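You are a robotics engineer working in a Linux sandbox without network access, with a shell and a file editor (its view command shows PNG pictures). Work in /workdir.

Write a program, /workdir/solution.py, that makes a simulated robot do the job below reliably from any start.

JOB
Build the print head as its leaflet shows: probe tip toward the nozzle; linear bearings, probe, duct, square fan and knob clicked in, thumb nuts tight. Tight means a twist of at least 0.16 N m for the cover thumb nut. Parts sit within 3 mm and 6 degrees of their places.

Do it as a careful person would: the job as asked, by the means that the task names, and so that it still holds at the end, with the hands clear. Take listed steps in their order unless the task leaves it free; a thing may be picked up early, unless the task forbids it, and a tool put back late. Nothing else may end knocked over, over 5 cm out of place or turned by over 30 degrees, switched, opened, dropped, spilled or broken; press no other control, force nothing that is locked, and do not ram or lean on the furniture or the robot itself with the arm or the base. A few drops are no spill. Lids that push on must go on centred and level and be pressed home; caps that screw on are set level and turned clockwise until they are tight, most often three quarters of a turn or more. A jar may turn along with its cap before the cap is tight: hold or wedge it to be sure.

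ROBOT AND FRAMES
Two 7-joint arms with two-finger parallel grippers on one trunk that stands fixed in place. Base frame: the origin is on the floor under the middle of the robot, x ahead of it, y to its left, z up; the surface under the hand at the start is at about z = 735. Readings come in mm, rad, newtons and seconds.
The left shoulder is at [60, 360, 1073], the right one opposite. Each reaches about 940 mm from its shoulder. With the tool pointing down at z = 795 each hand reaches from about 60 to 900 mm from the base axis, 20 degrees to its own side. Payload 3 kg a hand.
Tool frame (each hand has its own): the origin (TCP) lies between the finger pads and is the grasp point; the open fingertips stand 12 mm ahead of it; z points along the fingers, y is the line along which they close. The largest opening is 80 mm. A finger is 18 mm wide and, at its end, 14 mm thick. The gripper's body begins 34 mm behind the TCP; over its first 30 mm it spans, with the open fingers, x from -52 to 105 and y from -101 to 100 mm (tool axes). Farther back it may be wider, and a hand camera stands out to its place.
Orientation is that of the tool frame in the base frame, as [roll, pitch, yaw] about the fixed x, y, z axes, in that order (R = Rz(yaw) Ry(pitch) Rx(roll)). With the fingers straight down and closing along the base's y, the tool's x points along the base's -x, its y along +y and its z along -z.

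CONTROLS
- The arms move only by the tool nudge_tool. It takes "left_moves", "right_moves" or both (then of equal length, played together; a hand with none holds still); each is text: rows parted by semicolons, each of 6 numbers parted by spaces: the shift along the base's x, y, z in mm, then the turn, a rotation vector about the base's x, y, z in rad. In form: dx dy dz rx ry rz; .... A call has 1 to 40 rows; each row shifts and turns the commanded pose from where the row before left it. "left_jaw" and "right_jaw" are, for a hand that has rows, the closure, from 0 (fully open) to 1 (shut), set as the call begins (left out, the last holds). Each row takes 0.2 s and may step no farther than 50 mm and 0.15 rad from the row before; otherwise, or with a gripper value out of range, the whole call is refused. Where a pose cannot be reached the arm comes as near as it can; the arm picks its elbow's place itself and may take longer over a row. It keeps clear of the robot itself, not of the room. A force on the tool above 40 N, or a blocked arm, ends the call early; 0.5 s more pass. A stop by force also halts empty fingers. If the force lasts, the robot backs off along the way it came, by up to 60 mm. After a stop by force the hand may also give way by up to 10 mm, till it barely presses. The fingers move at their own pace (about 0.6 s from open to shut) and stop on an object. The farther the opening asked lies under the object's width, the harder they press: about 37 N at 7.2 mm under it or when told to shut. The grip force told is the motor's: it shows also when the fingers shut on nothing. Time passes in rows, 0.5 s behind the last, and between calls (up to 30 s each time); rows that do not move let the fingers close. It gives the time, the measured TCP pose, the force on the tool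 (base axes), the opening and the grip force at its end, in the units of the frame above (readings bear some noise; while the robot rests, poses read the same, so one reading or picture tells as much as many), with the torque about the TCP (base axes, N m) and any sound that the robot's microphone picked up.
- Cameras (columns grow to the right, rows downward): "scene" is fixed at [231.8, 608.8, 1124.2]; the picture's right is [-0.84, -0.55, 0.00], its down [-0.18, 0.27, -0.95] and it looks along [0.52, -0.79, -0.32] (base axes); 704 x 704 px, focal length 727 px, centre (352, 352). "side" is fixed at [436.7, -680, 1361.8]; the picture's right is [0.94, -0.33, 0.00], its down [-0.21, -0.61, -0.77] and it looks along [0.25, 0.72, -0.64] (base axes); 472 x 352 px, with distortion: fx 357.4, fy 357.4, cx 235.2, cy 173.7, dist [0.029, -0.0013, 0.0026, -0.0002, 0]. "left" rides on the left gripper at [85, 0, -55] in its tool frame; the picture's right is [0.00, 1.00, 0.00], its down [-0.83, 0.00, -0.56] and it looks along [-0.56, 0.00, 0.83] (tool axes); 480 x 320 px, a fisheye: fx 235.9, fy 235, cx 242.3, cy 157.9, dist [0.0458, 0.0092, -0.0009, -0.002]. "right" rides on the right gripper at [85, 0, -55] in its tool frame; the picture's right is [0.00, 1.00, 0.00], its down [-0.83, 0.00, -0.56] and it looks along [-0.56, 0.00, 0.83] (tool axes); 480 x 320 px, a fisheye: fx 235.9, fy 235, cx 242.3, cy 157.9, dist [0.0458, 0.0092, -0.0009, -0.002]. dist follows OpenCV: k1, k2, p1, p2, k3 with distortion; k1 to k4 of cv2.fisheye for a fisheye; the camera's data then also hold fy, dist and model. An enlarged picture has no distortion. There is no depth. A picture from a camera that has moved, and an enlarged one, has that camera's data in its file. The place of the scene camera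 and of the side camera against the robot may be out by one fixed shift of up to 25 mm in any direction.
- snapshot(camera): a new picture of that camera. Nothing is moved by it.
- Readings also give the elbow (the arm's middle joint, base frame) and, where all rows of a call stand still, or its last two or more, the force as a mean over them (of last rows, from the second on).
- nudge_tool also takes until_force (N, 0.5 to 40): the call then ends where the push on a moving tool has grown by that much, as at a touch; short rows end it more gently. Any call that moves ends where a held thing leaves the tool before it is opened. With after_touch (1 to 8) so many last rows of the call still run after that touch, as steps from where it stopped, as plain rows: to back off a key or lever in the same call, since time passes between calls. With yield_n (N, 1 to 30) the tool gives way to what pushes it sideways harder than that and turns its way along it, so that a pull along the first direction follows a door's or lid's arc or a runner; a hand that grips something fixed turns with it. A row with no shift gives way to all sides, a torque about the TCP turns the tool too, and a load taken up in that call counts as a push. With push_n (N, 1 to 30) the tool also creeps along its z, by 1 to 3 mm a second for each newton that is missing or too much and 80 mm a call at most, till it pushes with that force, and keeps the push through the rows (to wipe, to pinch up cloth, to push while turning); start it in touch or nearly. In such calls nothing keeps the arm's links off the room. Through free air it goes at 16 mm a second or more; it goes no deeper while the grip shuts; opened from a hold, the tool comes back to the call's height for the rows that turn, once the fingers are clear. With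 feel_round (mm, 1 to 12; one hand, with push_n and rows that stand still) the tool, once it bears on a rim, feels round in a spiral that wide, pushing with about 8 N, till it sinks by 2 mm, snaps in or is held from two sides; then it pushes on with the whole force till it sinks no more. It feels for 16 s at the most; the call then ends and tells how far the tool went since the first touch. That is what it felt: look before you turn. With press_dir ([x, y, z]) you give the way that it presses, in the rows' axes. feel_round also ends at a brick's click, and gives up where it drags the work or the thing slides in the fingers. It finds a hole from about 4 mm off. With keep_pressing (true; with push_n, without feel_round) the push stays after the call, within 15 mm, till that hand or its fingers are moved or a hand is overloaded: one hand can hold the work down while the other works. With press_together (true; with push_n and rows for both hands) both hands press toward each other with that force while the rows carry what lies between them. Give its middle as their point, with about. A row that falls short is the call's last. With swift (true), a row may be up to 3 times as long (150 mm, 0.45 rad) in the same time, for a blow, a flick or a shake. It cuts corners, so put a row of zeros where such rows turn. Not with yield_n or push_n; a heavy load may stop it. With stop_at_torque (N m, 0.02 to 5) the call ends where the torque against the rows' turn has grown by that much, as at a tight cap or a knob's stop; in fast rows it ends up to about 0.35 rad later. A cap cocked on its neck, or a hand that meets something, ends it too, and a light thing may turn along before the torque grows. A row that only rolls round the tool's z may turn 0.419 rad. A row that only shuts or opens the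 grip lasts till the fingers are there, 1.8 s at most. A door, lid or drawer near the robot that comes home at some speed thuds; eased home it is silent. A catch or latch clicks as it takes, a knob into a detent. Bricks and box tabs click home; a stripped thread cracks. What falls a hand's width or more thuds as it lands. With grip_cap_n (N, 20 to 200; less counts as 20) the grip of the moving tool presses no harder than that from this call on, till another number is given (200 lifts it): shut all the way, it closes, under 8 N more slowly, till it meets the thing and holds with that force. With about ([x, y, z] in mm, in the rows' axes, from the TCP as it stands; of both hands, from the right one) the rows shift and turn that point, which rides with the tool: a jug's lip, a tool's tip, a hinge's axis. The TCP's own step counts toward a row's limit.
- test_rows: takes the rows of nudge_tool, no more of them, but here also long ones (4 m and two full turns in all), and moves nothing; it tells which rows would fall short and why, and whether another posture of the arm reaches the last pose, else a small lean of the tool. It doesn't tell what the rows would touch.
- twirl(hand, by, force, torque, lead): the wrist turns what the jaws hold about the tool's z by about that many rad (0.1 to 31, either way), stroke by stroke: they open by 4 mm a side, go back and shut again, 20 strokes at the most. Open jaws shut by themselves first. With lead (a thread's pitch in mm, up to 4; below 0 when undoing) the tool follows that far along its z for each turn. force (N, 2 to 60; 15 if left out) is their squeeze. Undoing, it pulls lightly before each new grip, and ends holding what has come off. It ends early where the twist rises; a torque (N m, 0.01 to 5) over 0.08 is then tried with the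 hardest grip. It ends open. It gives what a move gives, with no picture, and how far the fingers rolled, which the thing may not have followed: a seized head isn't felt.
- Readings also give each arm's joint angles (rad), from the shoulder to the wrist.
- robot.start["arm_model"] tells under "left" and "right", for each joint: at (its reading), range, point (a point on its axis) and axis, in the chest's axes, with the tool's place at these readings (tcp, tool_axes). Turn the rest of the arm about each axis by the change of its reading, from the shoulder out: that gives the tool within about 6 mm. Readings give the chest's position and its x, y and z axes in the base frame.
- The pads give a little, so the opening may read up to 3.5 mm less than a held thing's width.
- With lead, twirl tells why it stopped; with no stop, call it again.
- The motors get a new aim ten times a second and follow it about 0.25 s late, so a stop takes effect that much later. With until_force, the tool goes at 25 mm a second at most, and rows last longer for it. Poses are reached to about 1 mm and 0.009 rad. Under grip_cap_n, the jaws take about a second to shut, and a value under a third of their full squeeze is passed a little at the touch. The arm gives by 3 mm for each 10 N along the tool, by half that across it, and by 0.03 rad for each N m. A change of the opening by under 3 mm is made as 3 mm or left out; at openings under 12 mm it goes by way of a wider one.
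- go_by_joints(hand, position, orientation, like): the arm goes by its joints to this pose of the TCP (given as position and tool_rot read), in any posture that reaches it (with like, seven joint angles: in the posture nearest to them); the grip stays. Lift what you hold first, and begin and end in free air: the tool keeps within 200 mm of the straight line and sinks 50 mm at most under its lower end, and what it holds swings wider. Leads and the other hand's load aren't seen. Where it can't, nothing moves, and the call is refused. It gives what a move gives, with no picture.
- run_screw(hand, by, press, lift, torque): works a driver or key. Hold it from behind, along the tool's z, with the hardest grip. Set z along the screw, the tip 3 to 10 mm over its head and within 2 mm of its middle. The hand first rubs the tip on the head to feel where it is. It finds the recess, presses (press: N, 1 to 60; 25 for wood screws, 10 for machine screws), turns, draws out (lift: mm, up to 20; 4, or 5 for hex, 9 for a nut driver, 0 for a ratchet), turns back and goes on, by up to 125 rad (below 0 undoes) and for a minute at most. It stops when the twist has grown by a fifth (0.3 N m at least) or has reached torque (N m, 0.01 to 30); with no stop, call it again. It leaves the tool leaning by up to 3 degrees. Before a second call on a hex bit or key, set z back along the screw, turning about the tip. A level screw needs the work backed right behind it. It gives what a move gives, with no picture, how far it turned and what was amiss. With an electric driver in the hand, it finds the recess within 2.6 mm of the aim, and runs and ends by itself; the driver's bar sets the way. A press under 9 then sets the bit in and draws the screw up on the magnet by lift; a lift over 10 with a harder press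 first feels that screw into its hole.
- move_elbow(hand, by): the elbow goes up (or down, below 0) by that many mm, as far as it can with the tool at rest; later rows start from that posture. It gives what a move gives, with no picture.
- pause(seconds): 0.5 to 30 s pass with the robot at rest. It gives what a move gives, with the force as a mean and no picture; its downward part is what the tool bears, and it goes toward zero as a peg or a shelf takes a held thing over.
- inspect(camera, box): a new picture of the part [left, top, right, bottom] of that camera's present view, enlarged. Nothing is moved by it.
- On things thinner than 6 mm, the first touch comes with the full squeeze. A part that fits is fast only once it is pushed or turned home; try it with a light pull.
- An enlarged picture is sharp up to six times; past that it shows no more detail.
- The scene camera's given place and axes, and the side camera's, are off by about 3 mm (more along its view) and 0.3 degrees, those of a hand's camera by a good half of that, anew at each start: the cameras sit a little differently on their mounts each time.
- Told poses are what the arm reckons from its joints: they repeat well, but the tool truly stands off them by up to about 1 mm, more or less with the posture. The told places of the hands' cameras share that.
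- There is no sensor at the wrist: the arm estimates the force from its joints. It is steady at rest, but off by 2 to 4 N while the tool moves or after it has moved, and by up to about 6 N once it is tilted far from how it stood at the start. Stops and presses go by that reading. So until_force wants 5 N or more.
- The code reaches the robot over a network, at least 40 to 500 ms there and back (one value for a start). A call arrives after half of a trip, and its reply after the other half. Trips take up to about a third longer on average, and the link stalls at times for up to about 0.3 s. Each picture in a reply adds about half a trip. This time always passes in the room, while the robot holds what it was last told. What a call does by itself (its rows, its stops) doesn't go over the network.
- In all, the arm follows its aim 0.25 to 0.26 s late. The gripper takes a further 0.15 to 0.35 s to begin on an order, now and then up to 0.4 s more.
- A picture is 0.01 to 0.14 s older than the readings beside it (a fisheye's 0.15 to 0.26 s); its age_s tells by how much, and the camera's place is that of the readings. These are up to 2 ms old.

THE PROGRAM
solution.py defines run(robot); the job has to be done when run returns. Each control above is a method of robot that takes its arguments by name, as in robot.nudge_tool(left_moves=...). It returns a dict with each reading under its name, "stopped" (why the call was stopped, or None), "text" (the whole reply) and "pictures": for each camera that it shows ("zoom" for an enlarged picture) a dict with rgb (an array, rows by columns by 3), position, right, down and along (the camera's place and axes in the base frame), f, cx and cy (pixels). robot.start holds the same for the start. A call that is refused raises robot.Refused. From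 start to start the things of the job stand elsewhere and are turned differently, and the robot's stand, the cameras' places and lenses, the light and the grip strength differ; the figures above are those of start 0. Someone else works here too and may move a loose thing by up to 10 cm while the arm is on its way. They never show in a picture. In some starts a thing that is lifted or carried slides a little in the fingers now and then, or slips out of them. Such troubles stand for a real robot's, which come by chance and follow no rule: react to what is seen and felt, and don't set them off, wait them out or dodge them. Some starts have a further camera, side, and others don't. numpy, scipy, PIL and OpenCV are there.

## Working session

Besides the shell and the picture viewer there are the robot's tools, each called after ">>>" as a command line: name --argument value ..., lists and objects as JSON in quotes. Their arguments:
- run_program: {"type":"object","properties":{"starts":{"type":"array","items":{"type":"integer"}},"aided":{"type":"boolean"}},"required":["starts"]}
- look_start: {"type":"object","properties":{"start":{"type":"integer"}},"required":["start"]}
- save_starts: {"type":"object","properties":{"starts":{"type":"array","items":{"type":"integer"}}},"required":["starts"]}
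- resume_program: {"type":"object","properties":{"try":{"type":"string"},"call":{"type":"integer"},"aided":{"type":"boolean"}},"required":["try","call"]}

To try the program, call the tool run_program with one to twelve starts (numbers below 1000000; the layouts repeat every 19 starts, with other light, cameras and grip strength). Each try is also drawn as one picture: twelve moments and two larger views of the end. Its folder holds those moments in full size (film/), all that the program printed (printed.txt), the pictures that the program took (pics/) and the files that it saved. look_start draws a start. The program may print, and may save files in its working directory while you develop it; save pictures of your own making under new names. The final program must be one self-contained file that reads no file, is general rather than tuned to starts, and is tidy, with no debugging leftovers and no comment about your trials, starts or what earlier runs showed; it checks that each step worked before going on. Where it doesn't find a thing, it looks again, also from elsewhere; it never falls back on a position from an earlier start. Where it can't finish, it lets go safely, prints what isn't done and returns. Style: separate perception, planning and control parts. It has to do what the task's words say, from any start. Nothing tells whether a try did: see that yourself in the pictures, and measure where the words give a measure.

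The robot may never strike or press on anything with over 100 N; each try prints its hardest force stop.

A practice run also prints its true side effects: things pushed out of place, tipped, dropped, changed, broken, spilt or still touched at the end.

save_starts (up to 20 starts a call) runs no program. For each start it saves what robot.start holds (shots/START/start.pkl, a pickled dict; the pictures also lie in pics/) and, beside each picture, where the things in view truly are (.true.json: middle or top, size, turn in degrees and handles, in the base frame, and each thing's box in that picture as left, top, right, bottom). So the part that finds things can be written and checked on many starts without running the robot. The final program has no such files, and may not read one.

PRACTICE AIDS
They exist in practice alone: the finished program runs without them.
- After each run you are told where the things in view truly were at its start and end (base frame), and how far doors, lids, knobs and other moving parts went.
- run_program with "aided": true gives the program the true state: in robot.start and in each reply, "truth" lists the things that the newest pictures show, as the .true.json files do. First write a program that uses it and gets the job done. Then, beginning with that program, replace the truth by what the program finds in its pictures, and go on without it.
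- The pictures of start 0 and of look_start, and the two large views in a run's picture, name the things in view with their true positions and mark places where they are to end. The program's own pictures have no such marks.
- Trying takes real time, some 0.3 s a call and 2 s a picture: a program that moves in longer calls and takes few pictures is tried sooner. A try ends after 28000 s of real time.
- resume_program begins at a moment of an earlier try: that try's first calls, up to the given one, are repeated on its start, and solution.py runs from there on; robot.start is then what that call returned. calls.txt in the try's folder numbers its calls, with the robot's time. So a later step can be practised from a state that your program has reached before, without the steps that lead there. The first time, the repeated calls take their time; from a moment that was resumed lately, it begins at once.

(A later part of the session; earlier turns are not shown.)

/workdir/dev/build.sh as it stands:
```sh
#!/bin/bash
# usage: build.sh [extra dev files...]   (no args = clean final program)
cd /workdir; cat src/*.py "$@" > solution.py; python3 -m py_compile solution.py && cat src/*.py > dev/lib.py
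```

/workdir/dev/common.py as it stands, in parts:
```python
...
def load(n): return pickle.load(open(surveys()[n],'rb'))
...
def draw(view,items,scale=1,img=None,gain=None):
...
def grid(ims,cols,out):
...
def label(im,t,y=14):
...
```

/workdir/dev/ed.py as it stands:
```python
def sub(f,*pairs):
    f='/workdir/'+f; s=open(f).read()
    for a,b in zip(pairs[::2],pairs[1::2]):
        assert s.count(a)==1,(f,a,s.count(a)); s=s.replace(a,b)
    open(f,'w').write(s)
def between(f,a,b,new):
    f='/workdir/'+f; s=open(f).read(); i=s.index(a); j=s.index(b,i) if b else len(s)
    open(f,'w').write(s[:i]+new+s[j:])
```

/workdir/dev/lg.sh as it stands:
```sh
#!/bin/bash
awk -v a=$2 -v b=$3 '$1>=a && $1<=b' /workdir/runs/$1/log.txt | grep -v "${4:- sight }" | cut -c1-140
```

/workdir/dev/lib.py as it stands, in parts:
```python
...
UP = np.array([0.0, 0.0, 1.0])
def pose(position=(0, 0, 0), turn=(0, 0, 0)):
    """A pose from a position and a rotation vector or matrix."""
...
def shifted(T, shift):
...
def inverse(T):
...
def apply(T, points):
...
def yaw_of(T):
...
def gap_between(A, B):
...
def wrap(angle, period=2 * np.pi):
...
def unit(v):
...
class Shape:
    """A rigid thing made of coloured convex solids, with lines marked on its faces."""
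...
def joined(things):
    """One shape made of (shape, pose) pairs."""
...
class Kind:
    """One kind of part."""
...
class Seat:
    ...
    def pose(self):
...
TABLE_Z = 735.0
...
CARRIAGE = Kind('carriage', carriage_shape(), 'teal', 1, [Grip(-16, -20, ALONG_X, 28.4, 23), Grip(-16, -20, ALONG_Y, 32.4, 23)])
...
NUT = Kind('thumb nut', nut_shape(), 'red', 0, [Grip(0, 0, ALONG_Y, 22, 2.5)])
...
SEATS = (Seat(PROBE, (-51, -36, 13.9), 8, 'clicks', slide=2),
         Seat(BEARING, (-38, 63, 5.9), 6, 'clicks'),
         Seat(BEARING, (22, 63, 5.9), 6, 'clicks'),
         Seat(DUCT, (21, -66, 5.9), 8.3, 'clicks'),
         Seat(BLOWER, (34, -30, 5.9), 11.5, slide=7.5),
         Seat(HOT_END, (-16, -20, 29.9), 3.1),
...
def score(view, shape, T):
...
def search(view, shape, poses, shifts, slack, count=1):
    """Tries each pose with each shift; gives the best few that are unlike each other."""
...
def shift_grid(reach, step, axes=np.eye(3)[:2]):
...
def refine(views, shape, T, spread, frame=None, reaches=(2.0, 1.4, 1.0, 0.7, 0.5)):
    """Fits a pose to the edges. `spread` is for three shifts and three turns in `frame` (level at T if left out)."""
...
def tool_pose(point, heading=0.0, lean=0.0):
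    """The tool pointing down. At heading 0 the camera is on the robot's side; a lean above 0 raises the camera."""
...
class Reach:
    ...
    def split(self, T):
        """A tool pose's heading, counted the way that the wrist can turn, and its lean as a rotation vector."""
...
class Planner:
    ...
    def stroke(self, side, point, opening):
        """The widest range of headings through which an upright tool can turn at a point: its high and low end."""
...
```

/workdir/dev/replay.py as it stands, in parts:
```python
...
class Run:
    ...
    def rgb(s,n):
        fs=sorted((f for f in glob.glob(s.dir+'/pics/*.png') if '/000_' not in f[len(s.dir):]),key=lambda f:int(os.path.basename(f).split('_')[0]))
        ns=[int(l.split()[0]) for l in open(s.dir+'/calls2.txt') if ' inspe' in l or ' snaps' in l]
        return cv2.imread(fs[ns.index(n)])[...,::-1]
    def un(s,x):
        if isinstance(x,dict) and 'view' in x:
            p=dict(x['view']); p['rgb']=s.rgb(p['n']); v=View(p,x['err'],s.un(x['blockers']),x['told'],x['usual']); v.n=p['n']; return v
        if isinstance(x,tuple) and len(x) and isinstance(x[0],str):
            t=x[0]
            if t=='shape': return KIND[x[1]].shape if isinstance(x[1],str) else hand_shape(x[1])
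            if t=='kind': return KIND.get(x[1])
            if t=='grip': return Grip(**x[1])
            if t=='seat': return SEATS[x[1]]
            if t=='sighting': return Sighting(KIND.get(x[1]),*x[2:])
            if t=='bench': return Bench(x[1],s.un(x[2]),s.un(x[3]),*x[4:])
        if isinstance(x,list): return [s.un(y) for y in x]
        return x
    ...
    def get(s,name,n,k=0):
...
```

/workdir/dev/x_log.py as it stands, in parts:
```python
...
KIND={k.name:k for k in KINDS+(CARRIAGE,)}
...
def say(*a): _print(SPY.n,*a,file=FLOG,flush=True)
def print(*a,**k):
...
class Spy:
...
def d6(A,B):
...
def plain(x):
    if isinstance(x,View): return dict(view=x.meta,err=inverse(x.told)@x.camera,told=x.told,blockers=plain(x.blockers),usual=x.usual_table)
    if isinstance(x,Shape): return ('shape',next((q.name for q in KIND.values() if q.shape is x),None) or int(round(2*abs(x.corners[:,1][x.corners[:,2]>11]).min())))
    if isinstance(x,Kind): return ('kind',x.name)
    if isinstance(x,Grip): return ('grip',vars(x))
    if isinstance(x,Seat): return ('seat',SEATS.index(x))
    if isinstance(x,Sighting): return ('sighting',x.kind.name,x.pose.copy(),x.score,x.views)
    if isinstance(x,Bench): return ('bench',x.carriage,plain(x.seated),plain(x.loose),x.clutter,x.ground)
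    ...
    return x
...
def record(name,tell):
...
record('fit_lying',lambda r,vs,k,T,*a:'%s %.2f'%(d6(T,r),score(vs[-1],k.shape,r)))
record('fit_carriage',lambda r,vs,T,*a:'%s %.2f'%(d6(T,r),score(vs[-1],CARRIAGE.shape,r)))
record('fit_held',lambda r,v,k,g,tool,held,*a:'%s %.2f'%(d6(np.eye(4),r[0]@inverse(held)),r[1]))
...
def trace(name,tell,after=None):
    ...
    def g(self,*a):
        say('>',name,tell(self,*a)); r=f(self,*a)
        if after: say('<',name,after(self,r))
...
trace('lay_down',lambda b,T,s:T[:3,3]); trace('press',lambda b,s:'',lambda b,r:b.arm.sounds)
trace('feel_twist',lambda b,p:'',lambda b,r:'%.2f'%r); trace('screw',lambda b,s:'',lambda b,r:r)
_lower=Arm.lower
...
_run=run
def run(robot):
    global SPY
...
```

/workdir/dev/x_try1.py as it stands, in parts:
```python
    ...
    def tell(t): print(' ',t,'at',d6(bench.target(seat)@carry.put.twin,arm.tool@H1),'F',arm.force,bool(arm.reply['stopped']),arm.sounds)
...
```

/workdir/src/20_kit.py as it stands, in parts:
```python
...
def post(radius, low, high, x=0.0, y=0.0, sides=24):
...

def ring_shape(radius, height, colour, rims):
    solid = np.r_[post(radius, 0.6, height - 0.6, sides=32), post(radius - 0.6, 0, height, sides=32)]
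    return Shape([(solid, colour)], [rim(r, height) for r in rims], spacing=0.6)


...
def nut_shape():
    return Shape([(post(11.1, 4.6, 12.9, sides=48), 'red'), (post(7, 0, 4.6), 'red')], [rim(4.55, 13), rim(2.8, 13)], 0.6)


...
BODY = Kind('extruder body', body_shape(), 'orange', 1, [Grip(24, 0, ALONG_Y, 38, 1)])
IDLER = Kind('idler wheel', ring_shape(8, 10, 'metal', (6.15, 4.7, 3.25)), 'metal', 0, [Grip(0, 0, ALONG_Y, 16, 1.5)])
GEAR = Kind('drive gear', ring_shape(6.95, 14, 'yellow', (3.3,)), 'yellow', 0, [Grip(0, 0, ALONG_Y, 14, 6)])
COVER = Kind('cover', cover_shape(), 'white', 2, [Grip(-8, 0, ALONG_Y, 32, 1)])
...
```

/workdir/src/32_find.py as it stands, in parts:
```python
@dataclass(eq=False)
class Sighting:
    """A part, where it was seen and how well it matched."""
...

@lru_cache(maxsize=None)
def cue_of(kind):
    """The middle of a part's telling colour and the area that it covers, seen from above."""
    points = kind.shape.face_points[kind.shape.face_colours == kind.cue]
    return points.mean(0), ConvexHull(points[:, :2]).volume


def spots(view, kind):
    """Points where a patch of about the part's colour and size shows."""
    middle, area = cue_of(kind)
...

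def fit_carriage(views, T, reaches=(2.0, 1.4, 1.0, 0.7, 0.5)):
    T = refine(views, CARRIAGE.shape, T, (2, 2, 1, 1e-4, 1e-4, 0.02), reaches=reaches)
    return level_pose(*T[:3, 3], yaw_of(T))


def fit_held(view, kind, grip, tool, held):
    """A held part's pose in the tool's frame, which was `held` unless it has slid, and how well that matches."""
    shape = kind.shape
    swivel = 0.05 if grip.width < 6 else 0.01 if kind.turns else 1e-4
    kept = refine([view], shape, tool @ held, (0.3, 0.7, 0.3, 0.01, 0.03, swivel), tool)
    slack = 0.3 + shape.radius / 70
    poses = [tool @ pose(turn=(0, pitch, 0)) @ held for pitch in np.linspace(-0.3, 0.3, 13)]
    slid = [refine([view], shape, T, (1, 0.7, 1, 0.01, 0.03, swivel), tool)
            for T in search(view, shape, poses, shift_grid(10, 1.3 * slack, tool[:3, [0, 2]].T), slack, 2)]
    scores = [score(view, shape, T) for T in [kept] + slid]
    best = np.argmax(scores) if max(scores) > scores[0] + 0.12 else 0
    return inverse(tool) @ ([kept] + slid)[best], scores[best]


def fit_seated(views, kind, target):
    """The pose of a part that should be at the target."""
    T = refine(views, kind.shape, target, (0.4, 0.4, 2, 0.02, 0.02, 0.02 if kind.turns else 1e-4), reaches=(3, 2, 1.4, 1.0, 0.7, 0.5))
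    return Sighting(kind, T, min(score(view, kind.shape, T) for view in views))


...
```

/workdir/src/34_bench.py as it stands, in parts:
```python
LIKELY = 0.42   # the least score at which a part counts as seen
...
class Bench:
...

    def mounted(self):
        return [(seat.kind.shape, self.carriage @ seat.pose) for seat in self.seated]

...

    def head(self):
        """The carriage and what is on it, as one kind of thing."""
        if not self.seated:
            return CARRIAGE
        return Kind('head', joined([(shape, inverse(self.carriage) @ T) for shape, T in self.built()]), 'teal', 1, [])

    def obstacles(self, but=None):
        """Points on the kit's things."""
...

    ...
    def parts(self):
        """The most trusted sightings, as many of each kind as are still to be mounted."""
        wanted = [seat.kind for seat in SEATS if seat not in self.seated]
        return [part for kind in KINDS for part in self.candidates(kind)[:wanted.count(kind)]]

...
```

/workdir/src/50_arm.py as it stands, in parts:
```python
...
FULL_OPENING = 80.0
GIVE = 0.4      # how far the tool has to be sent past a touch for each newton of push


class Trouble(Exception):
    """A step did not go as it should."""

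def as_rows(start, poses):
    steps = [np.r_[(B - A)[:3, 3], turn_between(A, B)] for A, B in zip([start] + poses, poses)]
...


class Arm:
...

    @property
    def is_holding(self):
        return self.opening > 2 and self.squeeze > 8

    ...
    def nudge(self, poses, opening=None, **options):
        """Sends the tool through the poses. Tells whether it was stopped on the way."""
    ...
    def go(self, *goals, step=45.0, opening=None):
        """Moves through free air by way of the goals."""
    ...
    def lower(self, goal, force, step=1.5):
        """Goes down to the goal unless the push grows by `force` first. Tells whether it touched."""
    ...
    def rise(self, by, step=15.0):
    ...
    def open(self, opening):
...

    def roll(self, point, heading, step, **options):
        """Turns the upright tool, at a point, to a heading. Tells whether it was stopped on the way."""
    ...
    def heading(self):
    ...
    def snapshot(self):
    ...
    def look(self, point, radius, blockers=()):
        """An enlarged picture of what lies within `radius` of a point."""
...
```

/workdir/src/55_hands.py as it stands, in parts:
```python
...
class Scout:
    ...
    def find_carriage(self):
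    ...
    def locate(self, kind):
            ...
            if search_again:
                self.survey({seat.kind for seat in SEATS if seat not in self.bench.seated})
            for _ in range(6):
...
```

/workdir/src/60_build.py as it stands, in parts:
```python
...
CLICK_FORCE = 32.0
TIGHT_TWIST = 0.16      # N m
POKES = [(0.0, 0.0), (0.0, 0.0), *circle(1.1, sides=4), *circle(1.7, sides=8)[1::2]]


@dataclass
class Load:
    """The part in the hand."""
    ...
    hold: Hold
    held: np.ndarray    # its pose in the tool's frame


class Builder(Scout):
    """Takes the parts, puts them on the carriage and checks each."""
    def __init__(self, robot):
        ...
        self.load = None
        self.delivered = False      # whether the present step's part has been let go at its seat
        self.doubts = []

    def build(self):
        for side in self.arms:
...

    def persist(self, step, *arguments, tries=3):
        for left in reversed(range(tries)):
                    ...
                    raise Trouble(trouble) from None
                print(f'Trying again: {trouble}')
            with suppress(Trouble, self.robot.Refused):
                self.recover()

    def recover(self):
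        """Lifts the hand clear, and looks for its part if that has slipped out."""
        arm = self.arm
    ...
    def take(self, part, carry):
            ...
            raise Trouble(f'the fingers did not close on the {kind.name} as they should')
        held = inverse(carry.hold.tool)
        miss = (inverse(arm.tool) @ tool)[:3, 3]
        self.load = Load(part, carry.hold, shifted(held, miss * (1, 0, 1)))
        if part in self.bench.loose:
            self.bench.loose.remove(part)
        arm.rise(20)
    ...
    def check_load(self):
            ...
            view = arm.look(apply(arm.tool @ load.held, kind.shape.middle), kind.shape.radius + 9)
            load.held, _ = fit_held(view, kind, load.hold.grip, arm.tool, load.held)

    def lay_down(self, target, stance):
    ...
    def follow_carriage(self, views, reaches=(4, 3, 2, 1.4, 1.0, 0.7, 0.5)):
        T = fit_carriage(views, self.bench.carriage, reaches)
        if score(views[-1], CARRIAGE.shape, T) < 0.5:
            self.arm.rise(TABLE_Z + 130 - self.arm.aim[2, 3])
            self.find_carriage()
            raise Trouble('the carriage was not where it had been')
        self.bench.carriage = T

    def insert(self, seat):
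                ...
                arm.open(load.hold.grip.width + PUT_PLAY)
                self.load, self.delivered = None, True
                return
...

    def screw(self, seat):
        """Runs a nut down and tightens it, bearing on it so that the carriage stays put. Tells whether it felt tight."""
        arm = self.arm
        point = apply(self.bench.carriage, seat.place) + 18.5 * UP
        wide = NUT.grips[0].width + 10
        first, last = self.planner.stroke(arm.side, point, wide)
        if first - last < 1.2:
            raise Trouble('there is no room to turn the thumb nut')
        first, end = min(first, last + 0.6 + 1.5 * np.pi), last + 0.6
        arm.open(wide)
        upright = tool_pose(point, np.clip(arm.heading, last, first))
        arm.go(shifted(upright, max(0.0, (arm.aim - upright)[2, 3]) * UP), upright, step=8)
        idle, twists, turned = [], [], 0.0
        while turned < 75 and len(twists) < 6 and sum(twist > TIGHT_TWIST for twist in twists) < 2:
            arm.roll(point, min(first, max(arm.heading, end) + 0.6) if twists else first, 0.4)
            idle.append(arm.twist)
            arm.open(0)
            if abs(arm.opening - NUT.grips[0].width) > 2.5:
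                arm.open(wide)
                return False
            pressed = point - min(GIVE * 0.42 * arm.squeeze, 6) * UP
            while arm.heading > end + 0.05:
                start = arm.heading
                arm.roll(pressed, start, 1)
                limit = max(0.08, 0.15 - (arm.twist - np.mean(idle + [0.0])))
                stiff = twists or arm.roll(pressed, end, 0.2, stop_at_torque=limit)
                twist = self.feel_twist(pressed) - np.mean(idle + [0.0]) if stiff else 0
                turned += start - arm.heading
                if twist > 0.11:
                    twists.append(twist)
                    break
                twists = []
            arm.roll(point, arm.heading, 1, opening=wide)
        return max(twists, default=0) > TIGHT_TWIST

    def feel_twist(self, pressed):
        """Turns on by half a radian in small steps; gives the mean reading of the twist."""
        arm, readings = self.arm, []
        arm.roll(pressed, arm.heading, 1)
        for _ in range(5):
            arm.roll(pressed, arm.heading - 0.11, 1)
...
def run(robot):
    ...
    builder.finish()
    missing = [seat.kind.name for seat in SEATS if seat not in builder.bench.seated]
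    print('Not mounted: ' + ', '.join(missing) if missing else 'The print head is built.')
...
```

```bash
cd /workdir/dev && python3 - <<'EOF'
from ed import *
sub('src/32_find.py',"def fit_held(",'''def fit_swivelled(view, shape, T, pivot):
    """The pose of a thing that may have been turned a little, clockwise, about an upright axis through the pivot."""
    poses = [pose(pivot, (0, 0, -turn)) @ shifted(T, -pivot) for turn in np.arange(0, 0.37, 0.03)]
    return fit_flat([view], shape, search(view, shape, poses, shift_grid(3, 1), 1.2)[0])


def fit_held(''',
'''def fit_carriage(views, T, reaches=(2.0, 1.4, 1.0, 0.7, 0.5)):
    T = refine(views, CARRIAGE.shape, T,''','''def fit_flat(views, shape, T, reaches=(2.0, 1.4, 1.0, 0.7, 0.5)):
    T = refine(views, shape, T,''')
sub('src/50_arm.py','''def as_rows(''','''class CarriageLost(Trouble):
    """The carriage is not where it was."""


def as_rows(''')
between('src/50_arm.py','    def roll(','    @property\n    def heading','''    def roll(self, point, heading, opening=None):
        """Brings the upright tool to a point and turns it to a heading."""
        headings = np.linspace(self.heading, heading, int(abs(heading - self.heading) / 0.35) + 2)[1:]
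        if self.nudge([tool_pose(point, h) for h in headings], opening) and gap_between(self.tool, pose(point)) > 10:
            raise Trouble(f'the {self.side} hand {self.stopped}')

''')
sub('src/60_build.py',
'''        T = fit_carriage(views, self.bench.carriage, reaches)
        if score(views[-1], CARRIAGE.shape, T) < 0.5:
            self.arm.rise(TABLE_Z + 130 - self.arm.aim[2, 3])
            self.find_carriage()
            raise Trouble('the carriage was not where it had been')
''','''        T = fit_flat(views, CARRIAGE.shape, self.bench.carriage, reaches)
        if score(views[-1], CARRIAGE.shape, T) < 0.5:
            raise CarriageLost('the carriage is not where it was')
''',
'''                print(f'Trying again: {trouble}')
            with suppress(Trouble, self.robot.Refused):
                self.recover()
''','''                print(f'Trying again: {trouble}')
                with suppress(Trouble, self.robot.Refused):
                    self.recover()
                    if isinstance(trouble, CarriageLost):
                        self.find_carriage()
''',
"        self.doubts = []\n","        self.turned = 0.0           # how far it has been screwed on\n        self.doubts = []\n",
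"            self.delivered = False\n            self.persist(","            self.delivered = False\n            self.persist(",
"self.load, self.delivered = None, True","self.load, self.delivered, self.turned = None, True, 0.0",
"TIGHT_TWIST = 0.16      # N m\n","TIGHT_TWIST = 0.16      # N m\nFREE_RUN = 11 * np.pi   # a nut has a good six turns of thread, and surely runs free for this much of them\nNUT_OPENING = 32.0\n")
between('src/60_build.py','    def screw(','def run(robot)','''    def screw(self, seat):
        """Runs a nut down and tightens it, until the carriage begins to turn along. Tells whether it felt tight."""
        arm, point = self.arm, self.over_nut(seat)
        first, last = self.planner.stroke(arm.side, point, NUT_OPENING)
        if first - last < 1.2:
            raise Trouble('there is no room to turn the thumb nut')
        arm.open(NUT_OPENING)
        upright = tool_pose(point, np.clip(arm.heading, last, first))
        arm.go(shifted(upright, max(0.0, (arm.aim - upright)[2, 3]) * UP))
        arm.lower(upright, 12, 4)
        readings, drags = [], 0
        while self.turned < 2 * FREE_RUN and drags < 3:
            if arm.heading < last + 0.5 or (arm.tool - arm.aim)[2, 3] < 3:
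                self.bear_on_nut(seat, first)
            readings.append(self.turn_nut(min(max(FREE_RUN - self.turned, 0.25), arm.heading - last - 0.2)))
            dragged = self.carriage_turn(seat) > 0.04
            if dragged or np.mean(readings[-4:]) - np.median(readings) > TIGHT_TWIST:
                twist = np.mean([self.turn_nut(0.035) for _ in range(5)]) - np.median(readings)
                drags += self.carriage_turn(seat) > 0.04
                if twist > TIGHT_TWIST:
                    break
        else:
            twist = 0.0
        arm.roll(self.over_nut(seat), arm.heading, NUT_OPENING)
        return twist > TIGHT_TWIST

    def over_nut(self, seat):
        return apply(self.bench.carriage, seat.place) + 18.5 * UP

    def bear_on_nut(self, seat, heading):
        """Grips a nut afresh and bears down on it, which keeps the carriage from turning along."""
        arm, point = self.arm, self.over_nut(seat)
        arm.roll(point, arm.heading, NUT_OPENING)
        arm.roll(point, heading)
        arm.open(0)
        if abs(arm.opening - NUT.grips[0].width) > 2.5:
            raise Trouble('the fingers did not close on the thumb nut')
        arm.roll(point - np.clip(0.17 * arm.squeeze, 4, 6) * UP, heading)

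    def turn_nut(self, angle):
        """Turns the nut on; gives the reading of the twist."""
        self.arm.roll(self.arm.aim[:3, 3], self.arm.heading - angle)
        self.turned += angle
        return self.arm.twist

    def carriage_turn(self, seat):
        """How far the carriage has turned along with a nut since the last look."""
        bench, pivot = self.bench, apply(self.bench.carriage, seat.place)
        view = self.arm.look(pivot - 30 * UP, 90, [(NUT.shape, bench.carriage @ seat.pose)])
        before, shape = bench.carriage, bench.head().shape
        T = fit_swivelled(view, shape, before, pivot)
        if score(view, shape, T) < LIKELY:
            self.turned = max(self.turned, FREE_RUN)
            raise CarriageLost('the carriage has turned away')
        bench.carriage = T
        return wrap(yaw_of(before) - yaw_of(T))


''')
sub('src/50_arm.py',"GIVE = 0.4      # how far the tool has to be sent past a touch for each newton of push\n","")
between('src/34_bench.py',"    def head(self):","    def obstacles(",'''    def head(self):
        return head_with(tuple(self.seated))

''')
sub('src/34_bench.py',"@dataclass\nclass Bench",'''@lru_cache(maxsize=None)
def head_with(seats):
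    """The carriage and the parts in these seats, as one kind of thing."""
    things = [(CARRIAGE.shape, np.eye(4))] + [(seat.kind.shape, seat.pose) for seat in seats]
    return Kind('head', joined(things), 'teal', 1, []) if seats else CARRIAGE


@dataclass
class Bench''')
sub('dev/x_log.py',"record('fit_carriage',lambda r,vs,T,*a:'%s %.2f'%(d6(T,r),score(vs[-1],CARRIAGE.shape,r)))",
"record('fit_flat',lambda r,vs,sh,T,*a:'%s %.2f'%(d6(T,r),score(vs[-1],sh,r)))\nrecord('fit_swivelled',lambda r,v,sh,T,*a:'%s %.2f'%(d6(T,r),score(v,sh,r)))",
"trace('feel_twist',lambda b,p:'',lambda b,r:'%.2f'%r)","trace('turn_nut',None,lambda b,r:'%.2f %.2f push %.1f'%(b.turned,r,(b.arm.tool-b.arm.aim)[2,3]))",
"        say('>',name,tell(self,*a)); r=f(self,*a)","        if tell: say('>',name,tell(self,*a))\n        r=f(self,*a)",
"if q.shape is x),None) or","if q.shape is x),None) or (len(x.solids)>20 and 'head') or")
sub('dev/replay.py',"return KIND[x[1]].shape if","return KIND.get(x[1],CARRIAGE).shape if")
EOF
cat > mkresume.py <<'EOF'
# usage: mkresume.py RUN CALL -> dev/x_resume.py (state of the 'mount' record at that call)
import sys,pickle,base64,zlib
log=pickle.load(open('/workdir/runs/%s/log.pkl'%sys.argv[1],'rb')); e=[e for e in log if e[1]=='mount' and e[0]==int(sys.argv[2])][0]
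open('/workdir/dev/x_resume.py','w').write('''
import base64,zlib
_,_,(_seat,_b),_arms=pickle.loads(zlib.decompress(base64.b64decode(%r)))
_spy=Spy.__init__
def _si(s,r):
    _spy(s,r); s.start=dict(r.start); s.start['pictures']={k:s.snapshot(camera=k)['pictures'][k] for k in ('left','right')}
Spy.__init__=_si
def _prepare(self):
    b=self.bench; b.carriage=_b[1]; b.seated=[SEATS[i] for _,i in _b[2]]; b.loose=[Sighting(KIND[x[1]],*x[2:]) for x in _b[3]]; b.clutter,b.ground=_b[4:6]
    for s,a in self.arms.items(): a.mount_error,a.usual_table,a.aim,a.mount=_arms[s]
    self.arm=max(self.arms.values(),key=lambda a:gap_between(a.tool,a.rest)); self.surveys=1
Builder.prepare=_prepare
'''%base64.b64encode(zlib.compress(pickle.dumps(e))))
EOF
python3 - <<'EOF'
from ed import *
between('src/60_build.py',"    def build(self):","    def persist(",'''    def prepare(self):
        for side in self.arms:
            self.persist(self.calibrate, side)
        self.persist(self.survey)

    def build(self):
        self.prepare()
        for seat in self.bench.open_seats():
            self.planner.failed.clear()
            self.delivered = False
            self.persist(self.mount, seat, tries=8)
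            self.bench.seated.append(seat)

''')
sub('src/34_bench.py',"    def mounted(self):","    def open_seats(self):\n        return [seat for seat in SEATS if seat not in self.seated]\n\n    def mounted(self):",
"[seat.kind for seat in SEATS if seat not in self.seated]","[seat.kind for seat in self.open_seats()]")
sub('src/55_hands.py',"for seat in SEATS if seat not in self.bench.seated}","for seat in self.bench.open_seats()}")
sub('src/60_build.py',"for seat in SEATS if seat not in builder.bench.seated]","for seat in builder.bench.open_seats()]")
EOF
python3 mkresume.py 023_start14 367 && ./build.sh dev/x_log.py dev/x_resume.py; grep 'mount ======== thumb' ../runs/023_start{0,4}/log.txt | head -30 | awk 'NR==1||NR==9'
```

```text
../runs/023_start0/log.txt:457 > mount ======== thumb nut
../runs/023_start4/log.txt:332 > mount ======== thumb nut
```

>>> resume_program --try "023_start14" --call 367

```text
start 14: the program ran to its end; ended at 913 s after 304 calls; force stops 0; side effects: none; picture: runs/024_start14/film.png
truly, at the start (base frame, mm): head carriage middle [553.0, -1.0, 767.0], turned 85.0 degrees; extruder motor middle [515.0, 274.0, 763.0], turned -41.0 degrees; extruder body middle [621.0, 179.0, 744.0], turned 11.0 degrees; drive gear middle [347.0, 142.0, 742.0], turned 32.0 degrees; idler wheel middle [480.0, 154.0, 740.0], turned 11.0 degrees; extruder cover middle [377.0, 248.0, 738.0], turned 119.0 degrees; hot end middle [641.0, -149.0, 743.0], turned -20.0 degrees; round blower middle [563.0, -296.0, 742.0], turned 146.0 degrees; cover thumb nut middle [532.0, 123.0, 741.0], turned -81.0 degrees; cover thumb nut middle [435.0, -142.0, 741.0], turned -179.0 degrees; feed knob middle [494.0, -128.0, 740.0],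 turned -161.0 degrees; square fan middle [414.0, 97.0, 740.0], turned -163.0 degrees; air duct middle [424.0, -28.0, 746.0], turned -126.0 degrees; bed probe middle [683.0, -270.0, 741.0], turned -43.0 degrees; linear bearing middle [402.0, 26.0, 742.0], turned -70.0 degrees; linear bearing middle [497.0, -172.0, 742.0], turned 16.0 degrees
truly, at the end (base frame, mm): head carriage middle [577.0, -26.0, 767.0], turned 66.0 degrees; extruder motor middle [554.0, -24.0, 769.0], turned -114.0 degrees; extruder body middle [554.0, -24.0, 774.0], turned 66.0 degrees; drive gear middle [554.0, -24.0, 774.0], turned 89.0 degrees; idler wheel middle [547.0, -40.0, 776.0], turned 31.0 degrees; extruder cover middle [554.0, -24.0, 786.0], turned 67.0 degrees; hot end middle [601.0, -54.0, 773.0], turned 66.0 degrees; round blower middle [620.0, -7.0, 748.0], turned 66.0 degrees; cover thumb nut middle [571.0, 14.0, 796.0], turned -152.0 degrees; cover thumb nut middle [537.0, -63.0, 796.0], turned 90.0 degrees; feed knob middle [554.0, -24.0, 796.0], turned -114.0 degrees; square fan middle [589.0, -49.0, 787.0], turned -114.0 degrees; air duct middle [643.0, -40.0, 753.0], turned 67.0 degrees; bed probe middle [590.0, -87.0, 755.0], turned 67.0 degrees; linear bearing middle [504.0, -35.0, 748.0], turned 66.0 degrees; linear bearing middle [528.0, 20.0, 748.0], turned 66.0 degrees
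304 The print head is built.
real 1078 cpu 29
```

```bash
cd /workdir; cat > dev/nuts.py <<'EOF'
import re,sys
for f in sys.argv[1:]:
    out=[]
    for l in open('/workdir/runs/%s/log.txt'%f):
        w=l.replace('[',' ').replace(']',' ').split()
        if 'turn_nut' in l: out.append('%.1f:%s'%(float(w[3]),w[4].replace('0.','.'))); push=w[6]
        if 'fit_swiv' in l:
            sc.append(float(w[8]))
            if abs(float(w[7]))>0.8: out[-1]+='(%s°,p%s)'%(w[7],push)
        if '> screw' in l: out=[]; sc=[]
        if '< screw' in l: print(f,w[0],w[3],'sc %.2f'%min(sc),'n',len(out),'med',sorted(float(o.split(':')[1].split('(')[0]) for o in out)[len(out)*2//5],' '.join(out[-9:]))
EOF
python3 dev/nuts.py 024_start14; dev/lg.sh 024_start14 0 400 ' sight \|turn_nut\|swiv'
```

```text
024_start14 134 True sc 0.68 n 28 med 0.0 37.8:.02 38.1:.07 38.3:.28 38.6:.27(-9.9°,p4.8) 38.6:.37 38.6:.42 38.7:.30 38.7:.21 38.7:.28(-3.3°,p4.5)
024_start14 242 True sc 0.72 n 27 med 0.01 37.6:.09 37.8:.16 38.1:.21 38.3:.35 38.3:.30 38.4:.37 38.4:.22 38.5:.28 38.5:.28(-4.6°,p4.7)
2 > mount ======== thumb nut
2 > take thumb nut [ 433.9 -146.9  741.4] 0.95 v3 left g0 f0 lean 0.00 play 14 cost 0.0
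8 lower 12 False [-1.1 -0.   0.2] []
9 fit_lying [-0.2 -0.2 -1. ][0. 0. 0.] 0.58
10 lower 10 False [-0.4  0.3  0.4] []
12 < take 21.2
14 fit_held [0.3 0.1 0.3][-0.2  1.4  0. ] 0.75
15 fit_flat [-0.3 -0.   0.1][0.  0.  0.1] 0.93
17 fit_flat [-0.2  0.   0.3][ 0.   0.  -0.1] 0.77
18 fit_held [0. 0. 0.][-0.  0. -0.] 0.75
22 lower 12 True [ 0.2 -0.1 12.8] []
25 fit_flat [ 0.3 -0.1 -0.1][0.  0.  0.4] 0.92
26 fit_held [-0. -0.  0.][-0. -0. -0.] 0.76
29 lower 12 True [ 0.  -0.2 13. ] []
32 fit_flat [-0.2 -0.  -0.3][ 0.   0.  -0.1] 0.96
33 fit_held [-0.  0.  0.][ 0.  -0.2 -0. ] 0.76
37 lower 12 True [-0.2 -1.  13.5] []
40 fit_flat [ 0.1 -0.6  0.3][ 0.   0.  -0.1] 0.93
41 fit_held [ 0. -0. -0.][-0.1 -0.1  0. ] 0.76
45 lower 12 True [ 0.3 -0.2  9.7] []
46 > screw 
49 lower 12 False [ 0.1  0.3 -0.4] []
134 < screw True
137 fit_flat [0.6 0.4 0.1][ 0.   0.  -0.1] 0.92
137 fit_seated [-0.1 -0.3 -0.7][-2.2 -0.2  0. ] 0.72
137 > mount ======== thumb nut
137 > take thumb nut [533.2 117.8 741.4] 0.80 v2 left g0 f0 lean 0.00 play 14 cost 0.0
141 lower 12 False [ 0.  -0.3 -0.3] []
142 fit_lying [0.1 0.1 0.3][ 0. -0. -0.] 0.68
143 lower 10 False [ 0.3 -0.2 -0.8] []
145 < take 21.2
147 fit_held [-0.5  0.1  0.7][-0.3  1.7  0. ] 0.74
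148 fit_flat [-0.1 -0.4 -0.2][0. 0. 0.] 0.93
150 fit_flat [ 0.1 -0.1  0.1][ 0.   0.  -0.1] 0.88
151 fit_held [-0.6 -0.   0.4][-0.3 -0.4 -0. ] 0.77
155 lower 12 True [ 0.5 -0.3 10.3] []
156 > screw 
159 lower 12 False [0.2 0.3 0.3] []
242 < screw True
245 fit_flat [-0.3  0.   0.4][0. 0. 0.] 0.85
245 fit_seated [-0.2 -0.1 -1.2][-2.6 -2.5  0. ] 0.84
245 > mount ======== knob
245 > take knob [ 492.5 -130.1  740.1] 0.93 v2 right g0 f0 lean 0.00 play 14 cost 0.0
251 lower 12 False [-0.3 -0.5  0. ] []
252 fit_lying [ 0.3  0.2 -1.2][-0. -0. -0.] 0.95
253 lower 10 False [-0.1 -0.6  0.6] []
255 < take 23.0
257 fit_held [-0.1 -0.  -0.2][ 0.1 -1.1  0. ] 0.97
258 fit_flat [ 0.4  0.2 -0.4][ 0.   0.  -0.1] 0.94
260 fit_flat [0.1 0.3 0.4][ 0.   0.  -0.1] 0.90
261 fit_held [-0.  0.  0.][-0.1 -0.   0. ] 0.94
265 lower 12 True [0.3 0.6 5.9] []
267 lower 32.0 False [ 0.   0.2 11.2] ['snap']
271 fit_flat [-1.4  1.1 -0.5][0.  0.  0.2] 0.89
271 fit_seated [ 0.3  0.  -0.6][0.1 0.6 0. ] 0.96
271 > mount ======== square fan
271 > take square fan [413.9  93.4 740. ] 0.79 v2 right g0 f0 lean 0.00 play 14 cost 0.0
275 lower 12 False [-0.3  0.2  0.4] ['snap']
276 fit_lying [ 0.1  0.1 -0.6][ 0. -0.  0.] 0.81
277 lower 10 False [-0.2  0.1  0.1] ['snap']
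279 < take 40.0
281 fit_held [ 0.6 -0.  -0.2][-0.1 -0.  -0.1] 0.84
282 fit_flat [-0.1 -0.2 -0. ][ 0.  0. -0.] 0.97
284 fit_flat [ 0.5 -0.   0.3][ 0.  0. -0.] 0.87
285 fit_held [ 0.  0. -0.][-0.  0.  0.] 0.83
287 lower 12 True [-0.   0.4  9.2] []
290 fit_flat [ 0.1  0.1 -0.4][0. 0. 0.] 0.88
291 fit_held [ 0. -0. -0.][-0.1 -0.1 -0. ] 0.83
295 lower 12 True [0.5 0.3 7.9] []
297 lower 32.0 False [ 0.4 -0.5 12.8] ['snap']
301 fit_flat [-0.3 -0.4  0.1][ 0.   0.  -0.1] 0.88
301 fit_seated [ 0.  -0.   0.5][0.1 0.  0. ] 0.81
304 !! The print head is built.
```

```bash
cd /workdir/dev && cat > show.py <<'EOF'
# show.py RUN n [n...] : draws the fits logged at these calls (raw | overlay)
from replay import *
r=Run(sys.argv[1]); ims=[]; raw='-r' in sys.argv
for n in [int(a) for a in sys.argv[2:] if a!='-r']:
    for e in [e for e in r.log if e[0]==n and e[1] in('fit_held','fit_lying','fit_seated','sight')][-1:] or [e for e in r.log if e[0]==n and e[1] in('fit_flat',)][-1:]:
        a,res=r.un(e[2]),r.un(e[3])
        if e[1]=='fit_held': v,sh,T=a[0],a[1].shape,a[3]@res[0]
        elif e[1]=='sight': v,sh,T=a[0],a[1].shape,res.pose
        else: v,sh,T=a[0][-1],getattr(a[1],'shape',a[1]),getattr(res,'pose',res)
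        if raw: ims.append(draw(v,[]))
        ims.append(label(draw(v,[(sh,T,(0,255,255))]),'%d %s'%(n,e[1])))
grid(ims,min(len(ims),4),'/workdir/pics/a.png')
EOF
python3 show.py 024_start14 -r 9 14 18 142
```

```text
(no output)
```

View /workdir/pics/a.png

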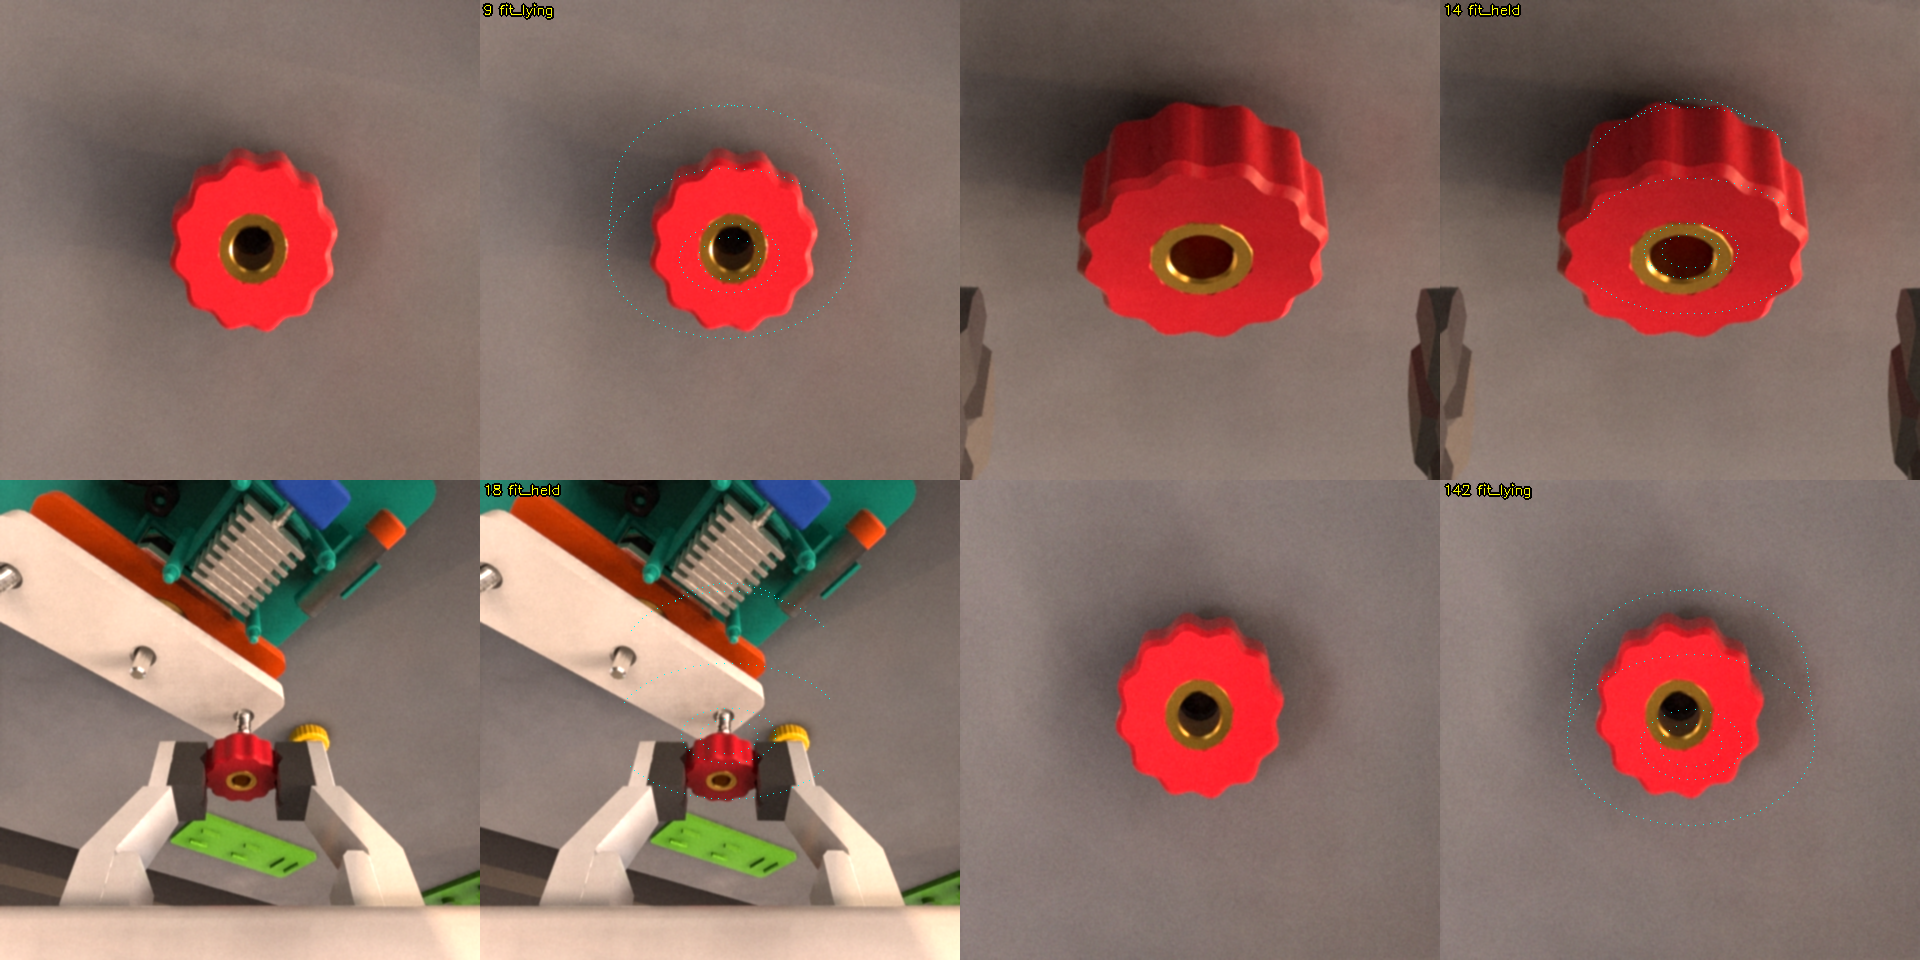

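```bash
cd /workdir/dev && python3 - <<'EOF'
from ed import *
sub('dev/replay.py',"fs[ns.index(n)]","fs[ns.index(n)-len(ns)]")
sub('src/20_kit.py',"post(11.1, 4.6, 12.9, sides=48)","post(10.8, 4.6, 12.9, sides=48)")
EOF
./build.sh dev/x_log.py; cat > t16.py <<'EOF'
from replay import *
from collections import defaultdict
S=defaultdict(list)
for name in sys.argv[1:]:
    r=Run(name); prior=None
    for e in r.log:
        if e[1]=='fit_lying': prior=None; cnt=0
        if e[1]=='fit_held' and cnt<2:
            v,k,g,tool,held=r.un(e[2]); prior=held if prior is None else prior; cnt+=1
            T=tool@prior
            for _ in range(2): T=refine([v],k.shape,T,(3,1,3,.01,.01,.02 if k.turns else 1e-4),tool)
            d=(inverse(tool)@T-prior)[:3]@np.append(k.shape.middle,1); eye=apply(inverse(tool),v.camera[:3,3]); los=unit(apply(prior,k.shape.middle)-eye)
            S[k.name].append((d[0]/los[0],d[2]-d[0]/los[0]*los[2],d[1],score(v,k.shape,T)))
for n,a in S.items(): a=np.array(a); print('%-14s n%2d along %5.2f±%.2f  dz %5.2f±%.2f dy %5.2f±%.2f sc %.2f'%(n,len(a),*[f(a[:,i]) for i in range(3) for f in (np.median,np.std)],a[:,3].mean()))
EOF
python3 t16.py 022_start4 022_start14 023_start4 023_start14 023_start0 024_start14
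```

```text
probe          n10 along  0.18±1.19  dz  0.09±0.52 dy -0.09±0.21 sc 0.97
bearing        n21 along  0.40±0.63  dz  0.14±0.37 dy -0.05±0.05 sc 0.96
duct           n11 along -0.79±0.66  dz -0.24±0.27 dy  0.12±0.08 sc 0.93
blower         n11 along  1.48±0.66  dz -0.17±0.37 dy  0.14±0.21 sc 0.73
hot end        n 8 along -1.19±0.58  dz  0.27±0.23 dy  0.02±0.08 sc 0.82
motor          n 8 along -0.88±0.94  dz  0.09±0.30 dy  0.08±0.10 sc 0.85
extruder body  n 8 along -0.58±0.64  dz  0.82±0.98 dy  0.09±0.05 sc 0.92
idler wheel    n 8 along -0.34±0.19  dz  0.10±0.15 dy -0.05±0.07 sc 0.97
drive gear     n 8 along -2.01±0.73  dz  0.20±0.08 dy -0.04±0.07 sc 0.78
cover          n 6 along  0.32±0.50  dz  0.28±1.11 dy  0.01±0.03 sc 0.86
thumb nut      n10 along  1.11±1.19  dz  0.32±0.37 dy  0.06±0.07 sc 0.72
knob           n 2 along  0.26±0.02  dz -0.35±0.00 dy -0.01±0.01 sc 0.96
square fan     n 2 along -0.83±0.00  dz  0.27±0.01 dy  0.01±0.00 sc 0.83
```

```bash
cd /workdir/dev && python3 - <<'EOF'
from ed import *
sub('src/20_kit.py',"post(10.8, 4.6","post(10.7, 4.6")
between('src/32_find.py',"def fit_held(","def fit_seated(",'''def fit_held(view, kind, grip, tool, held):
    """A held part's pose in the tool's frame, which is `held` unless it has slid, and how well that matches.

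    One view tells little of the distance, so a small miss is put down to the height at which the part was gripped.
    """
    shape = kind.shape
    swivel = 0.05 if grip.width < 6 else 0.01 if kind.turns else 1e-4
    kept = refine([view], shape, tool @ held, (0.05, 0.7, 0.7, 0.01, 0.02, swivel), tool)
    slack = 0.3 + shape.radius / 70
    poses = [tool @ pose(turn=(0, pitch, 0)) @ held for pitch in np.linspace(-0.3, 0.3, 13)]
    slid = [refine([view], shape, T, (1, 0.7, 1, 0.01, 0.03, swivel), tool)
            for T in search(view, shape, poses, shift_grid(10, 1.3 * slack, tool[:3, [0, 2]].T), slack, 2)]
    scores = [score(view, shape, T) for T in [kept] + slid]
    best = np.argmax(scores) if max(scores) > scores[0] + 0.12 else 0
    return inverse(tool) @ ([kept] + slid)[best], scores[best]


''')
EOF
./build.sh dev/x_log.py; for k in 'drive gear' blower 'hot end'; do grep -A14 "take $k" ../runs/023_start4/log.txt | grep -E 'fit_held|fit_seated' | cut -d' ' -f1 | tr '\n' ' '; echo; done; python3 show.py 023_start4 $(grep -A14 "take drive gear" ../runs/023_start4/log.txt | grep -E 'fit_held|fit_seated' | cut -d' ' -f1 | sed -n '1p;$p') $(grep -A14 "take blower" ../runs/023_start4/log.txt | grep -m1 fit_held | cut -d' ' -f1)  $(grep -A14 "take hot end" ../runs/023_start4/log.txt | grep -m1 fit_held | cut -d' ' -f1)
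```

```text
297 301 309 
174 178 186 
198 202 209 
```

View /workdir/pics/a.png

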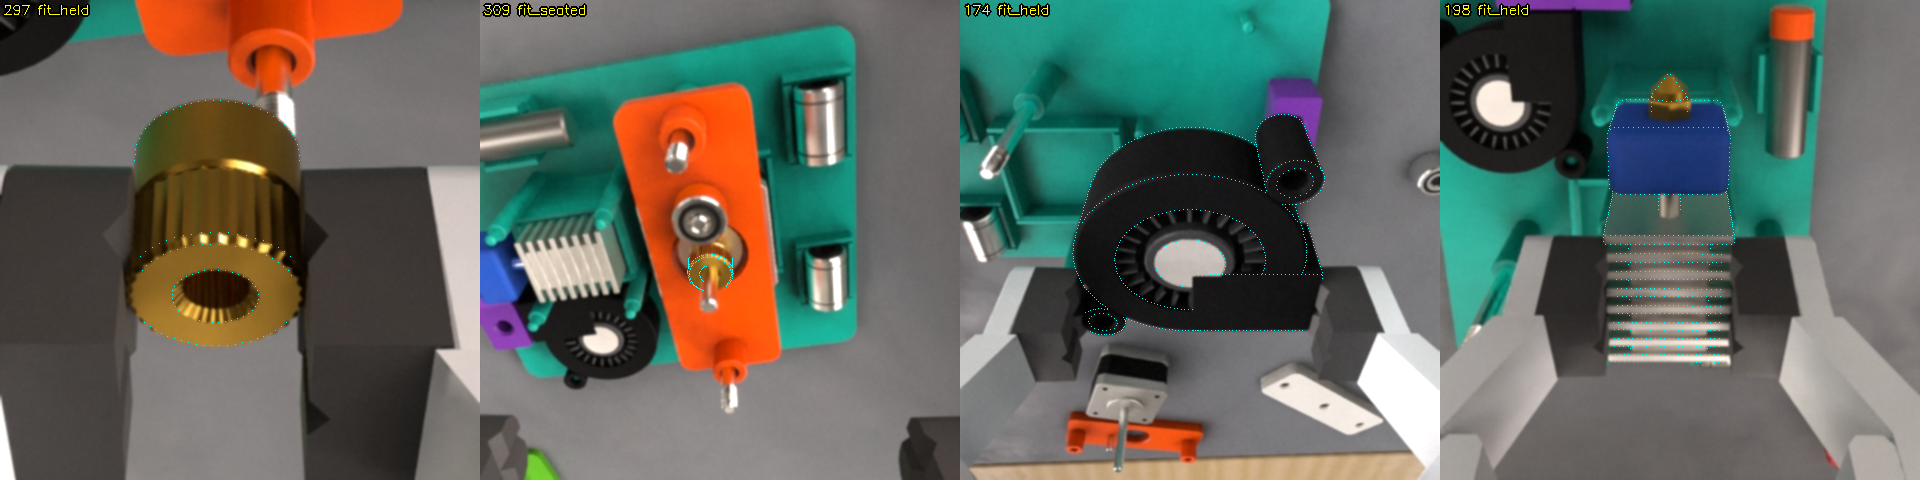

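```bash
cd /workdir/dev && python3 - <<'EOF'
from ed import *
between('src/20_kit.py',"def ring_shape(","    return Shape([(solid, colour)]",'''def ring_shape(radius, height, chamfer, colour, rims):
    solid = np.r_[post(radius, chamfer, height - chamfer, sides=32), post(radius - chamfer, 0, height, sides=32)]
''')
sub('src/20_kit.py',"ring_shape(8, 10, 'metal'","ring_shape(8, 10, 0.5, 'metal'","ring_shape(6.95, 14, 'yellow'","ring_shape(7, 14, 0.3, 'yellow'")
sub('src/60_build.py',"""    held: np.ndarray    # its pose in the tool's frame
""","""    gripped: np.ndarray     # its pose in the tool's frame as it was gripped, or after it last slid
    held: np.ndarray        # and as it was last seen
""",
"""        held = inverse(carry.hold.tool)
        miss = (inverse(arm.tool) @ tool)[:3, 3]
        self.load = Load(part, carry.hold, shifted(held, miss * (1, 0, 1)))
""","""        miss = (inverse(arm.tool) @ tool)[:3, 3]
        held = shifted(inverse(carry.hold.tool), miss * (1, 0, 1))
        self.load = Load(part, carry.hold, held, held)
""",
"""            load.held, _ = fit_held(view, kind, load.hold.grip, arm.tool, load.held)
""","""            load.held, _ = fit_held(view, kind, load.hold.grip, arm.tool, load.gripped)
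            if gap_between(load.held, load.gripped) > 1.5:
                load.gripped = load.held
""")
EOF
./build.sh dev/x_log.py; python3 t16.py 023_start4 023_start14 023_start0 024_start14 | grep -E 'gear|nut|idler'
```

```text
idler wheel    n 6 along  0.10±0.21  dz  0.09±0.15 dy -0.01±0.07 sc 0.97
drive gear     n 6 along  0.18±0.72  dz  0.22±0.07 dy -0.03±0.09 sc 0.77
thumb nut      n10 along  1.06±1.15  dz  0.31±0.37 dy  0.07±0.06 sc 0.75
```

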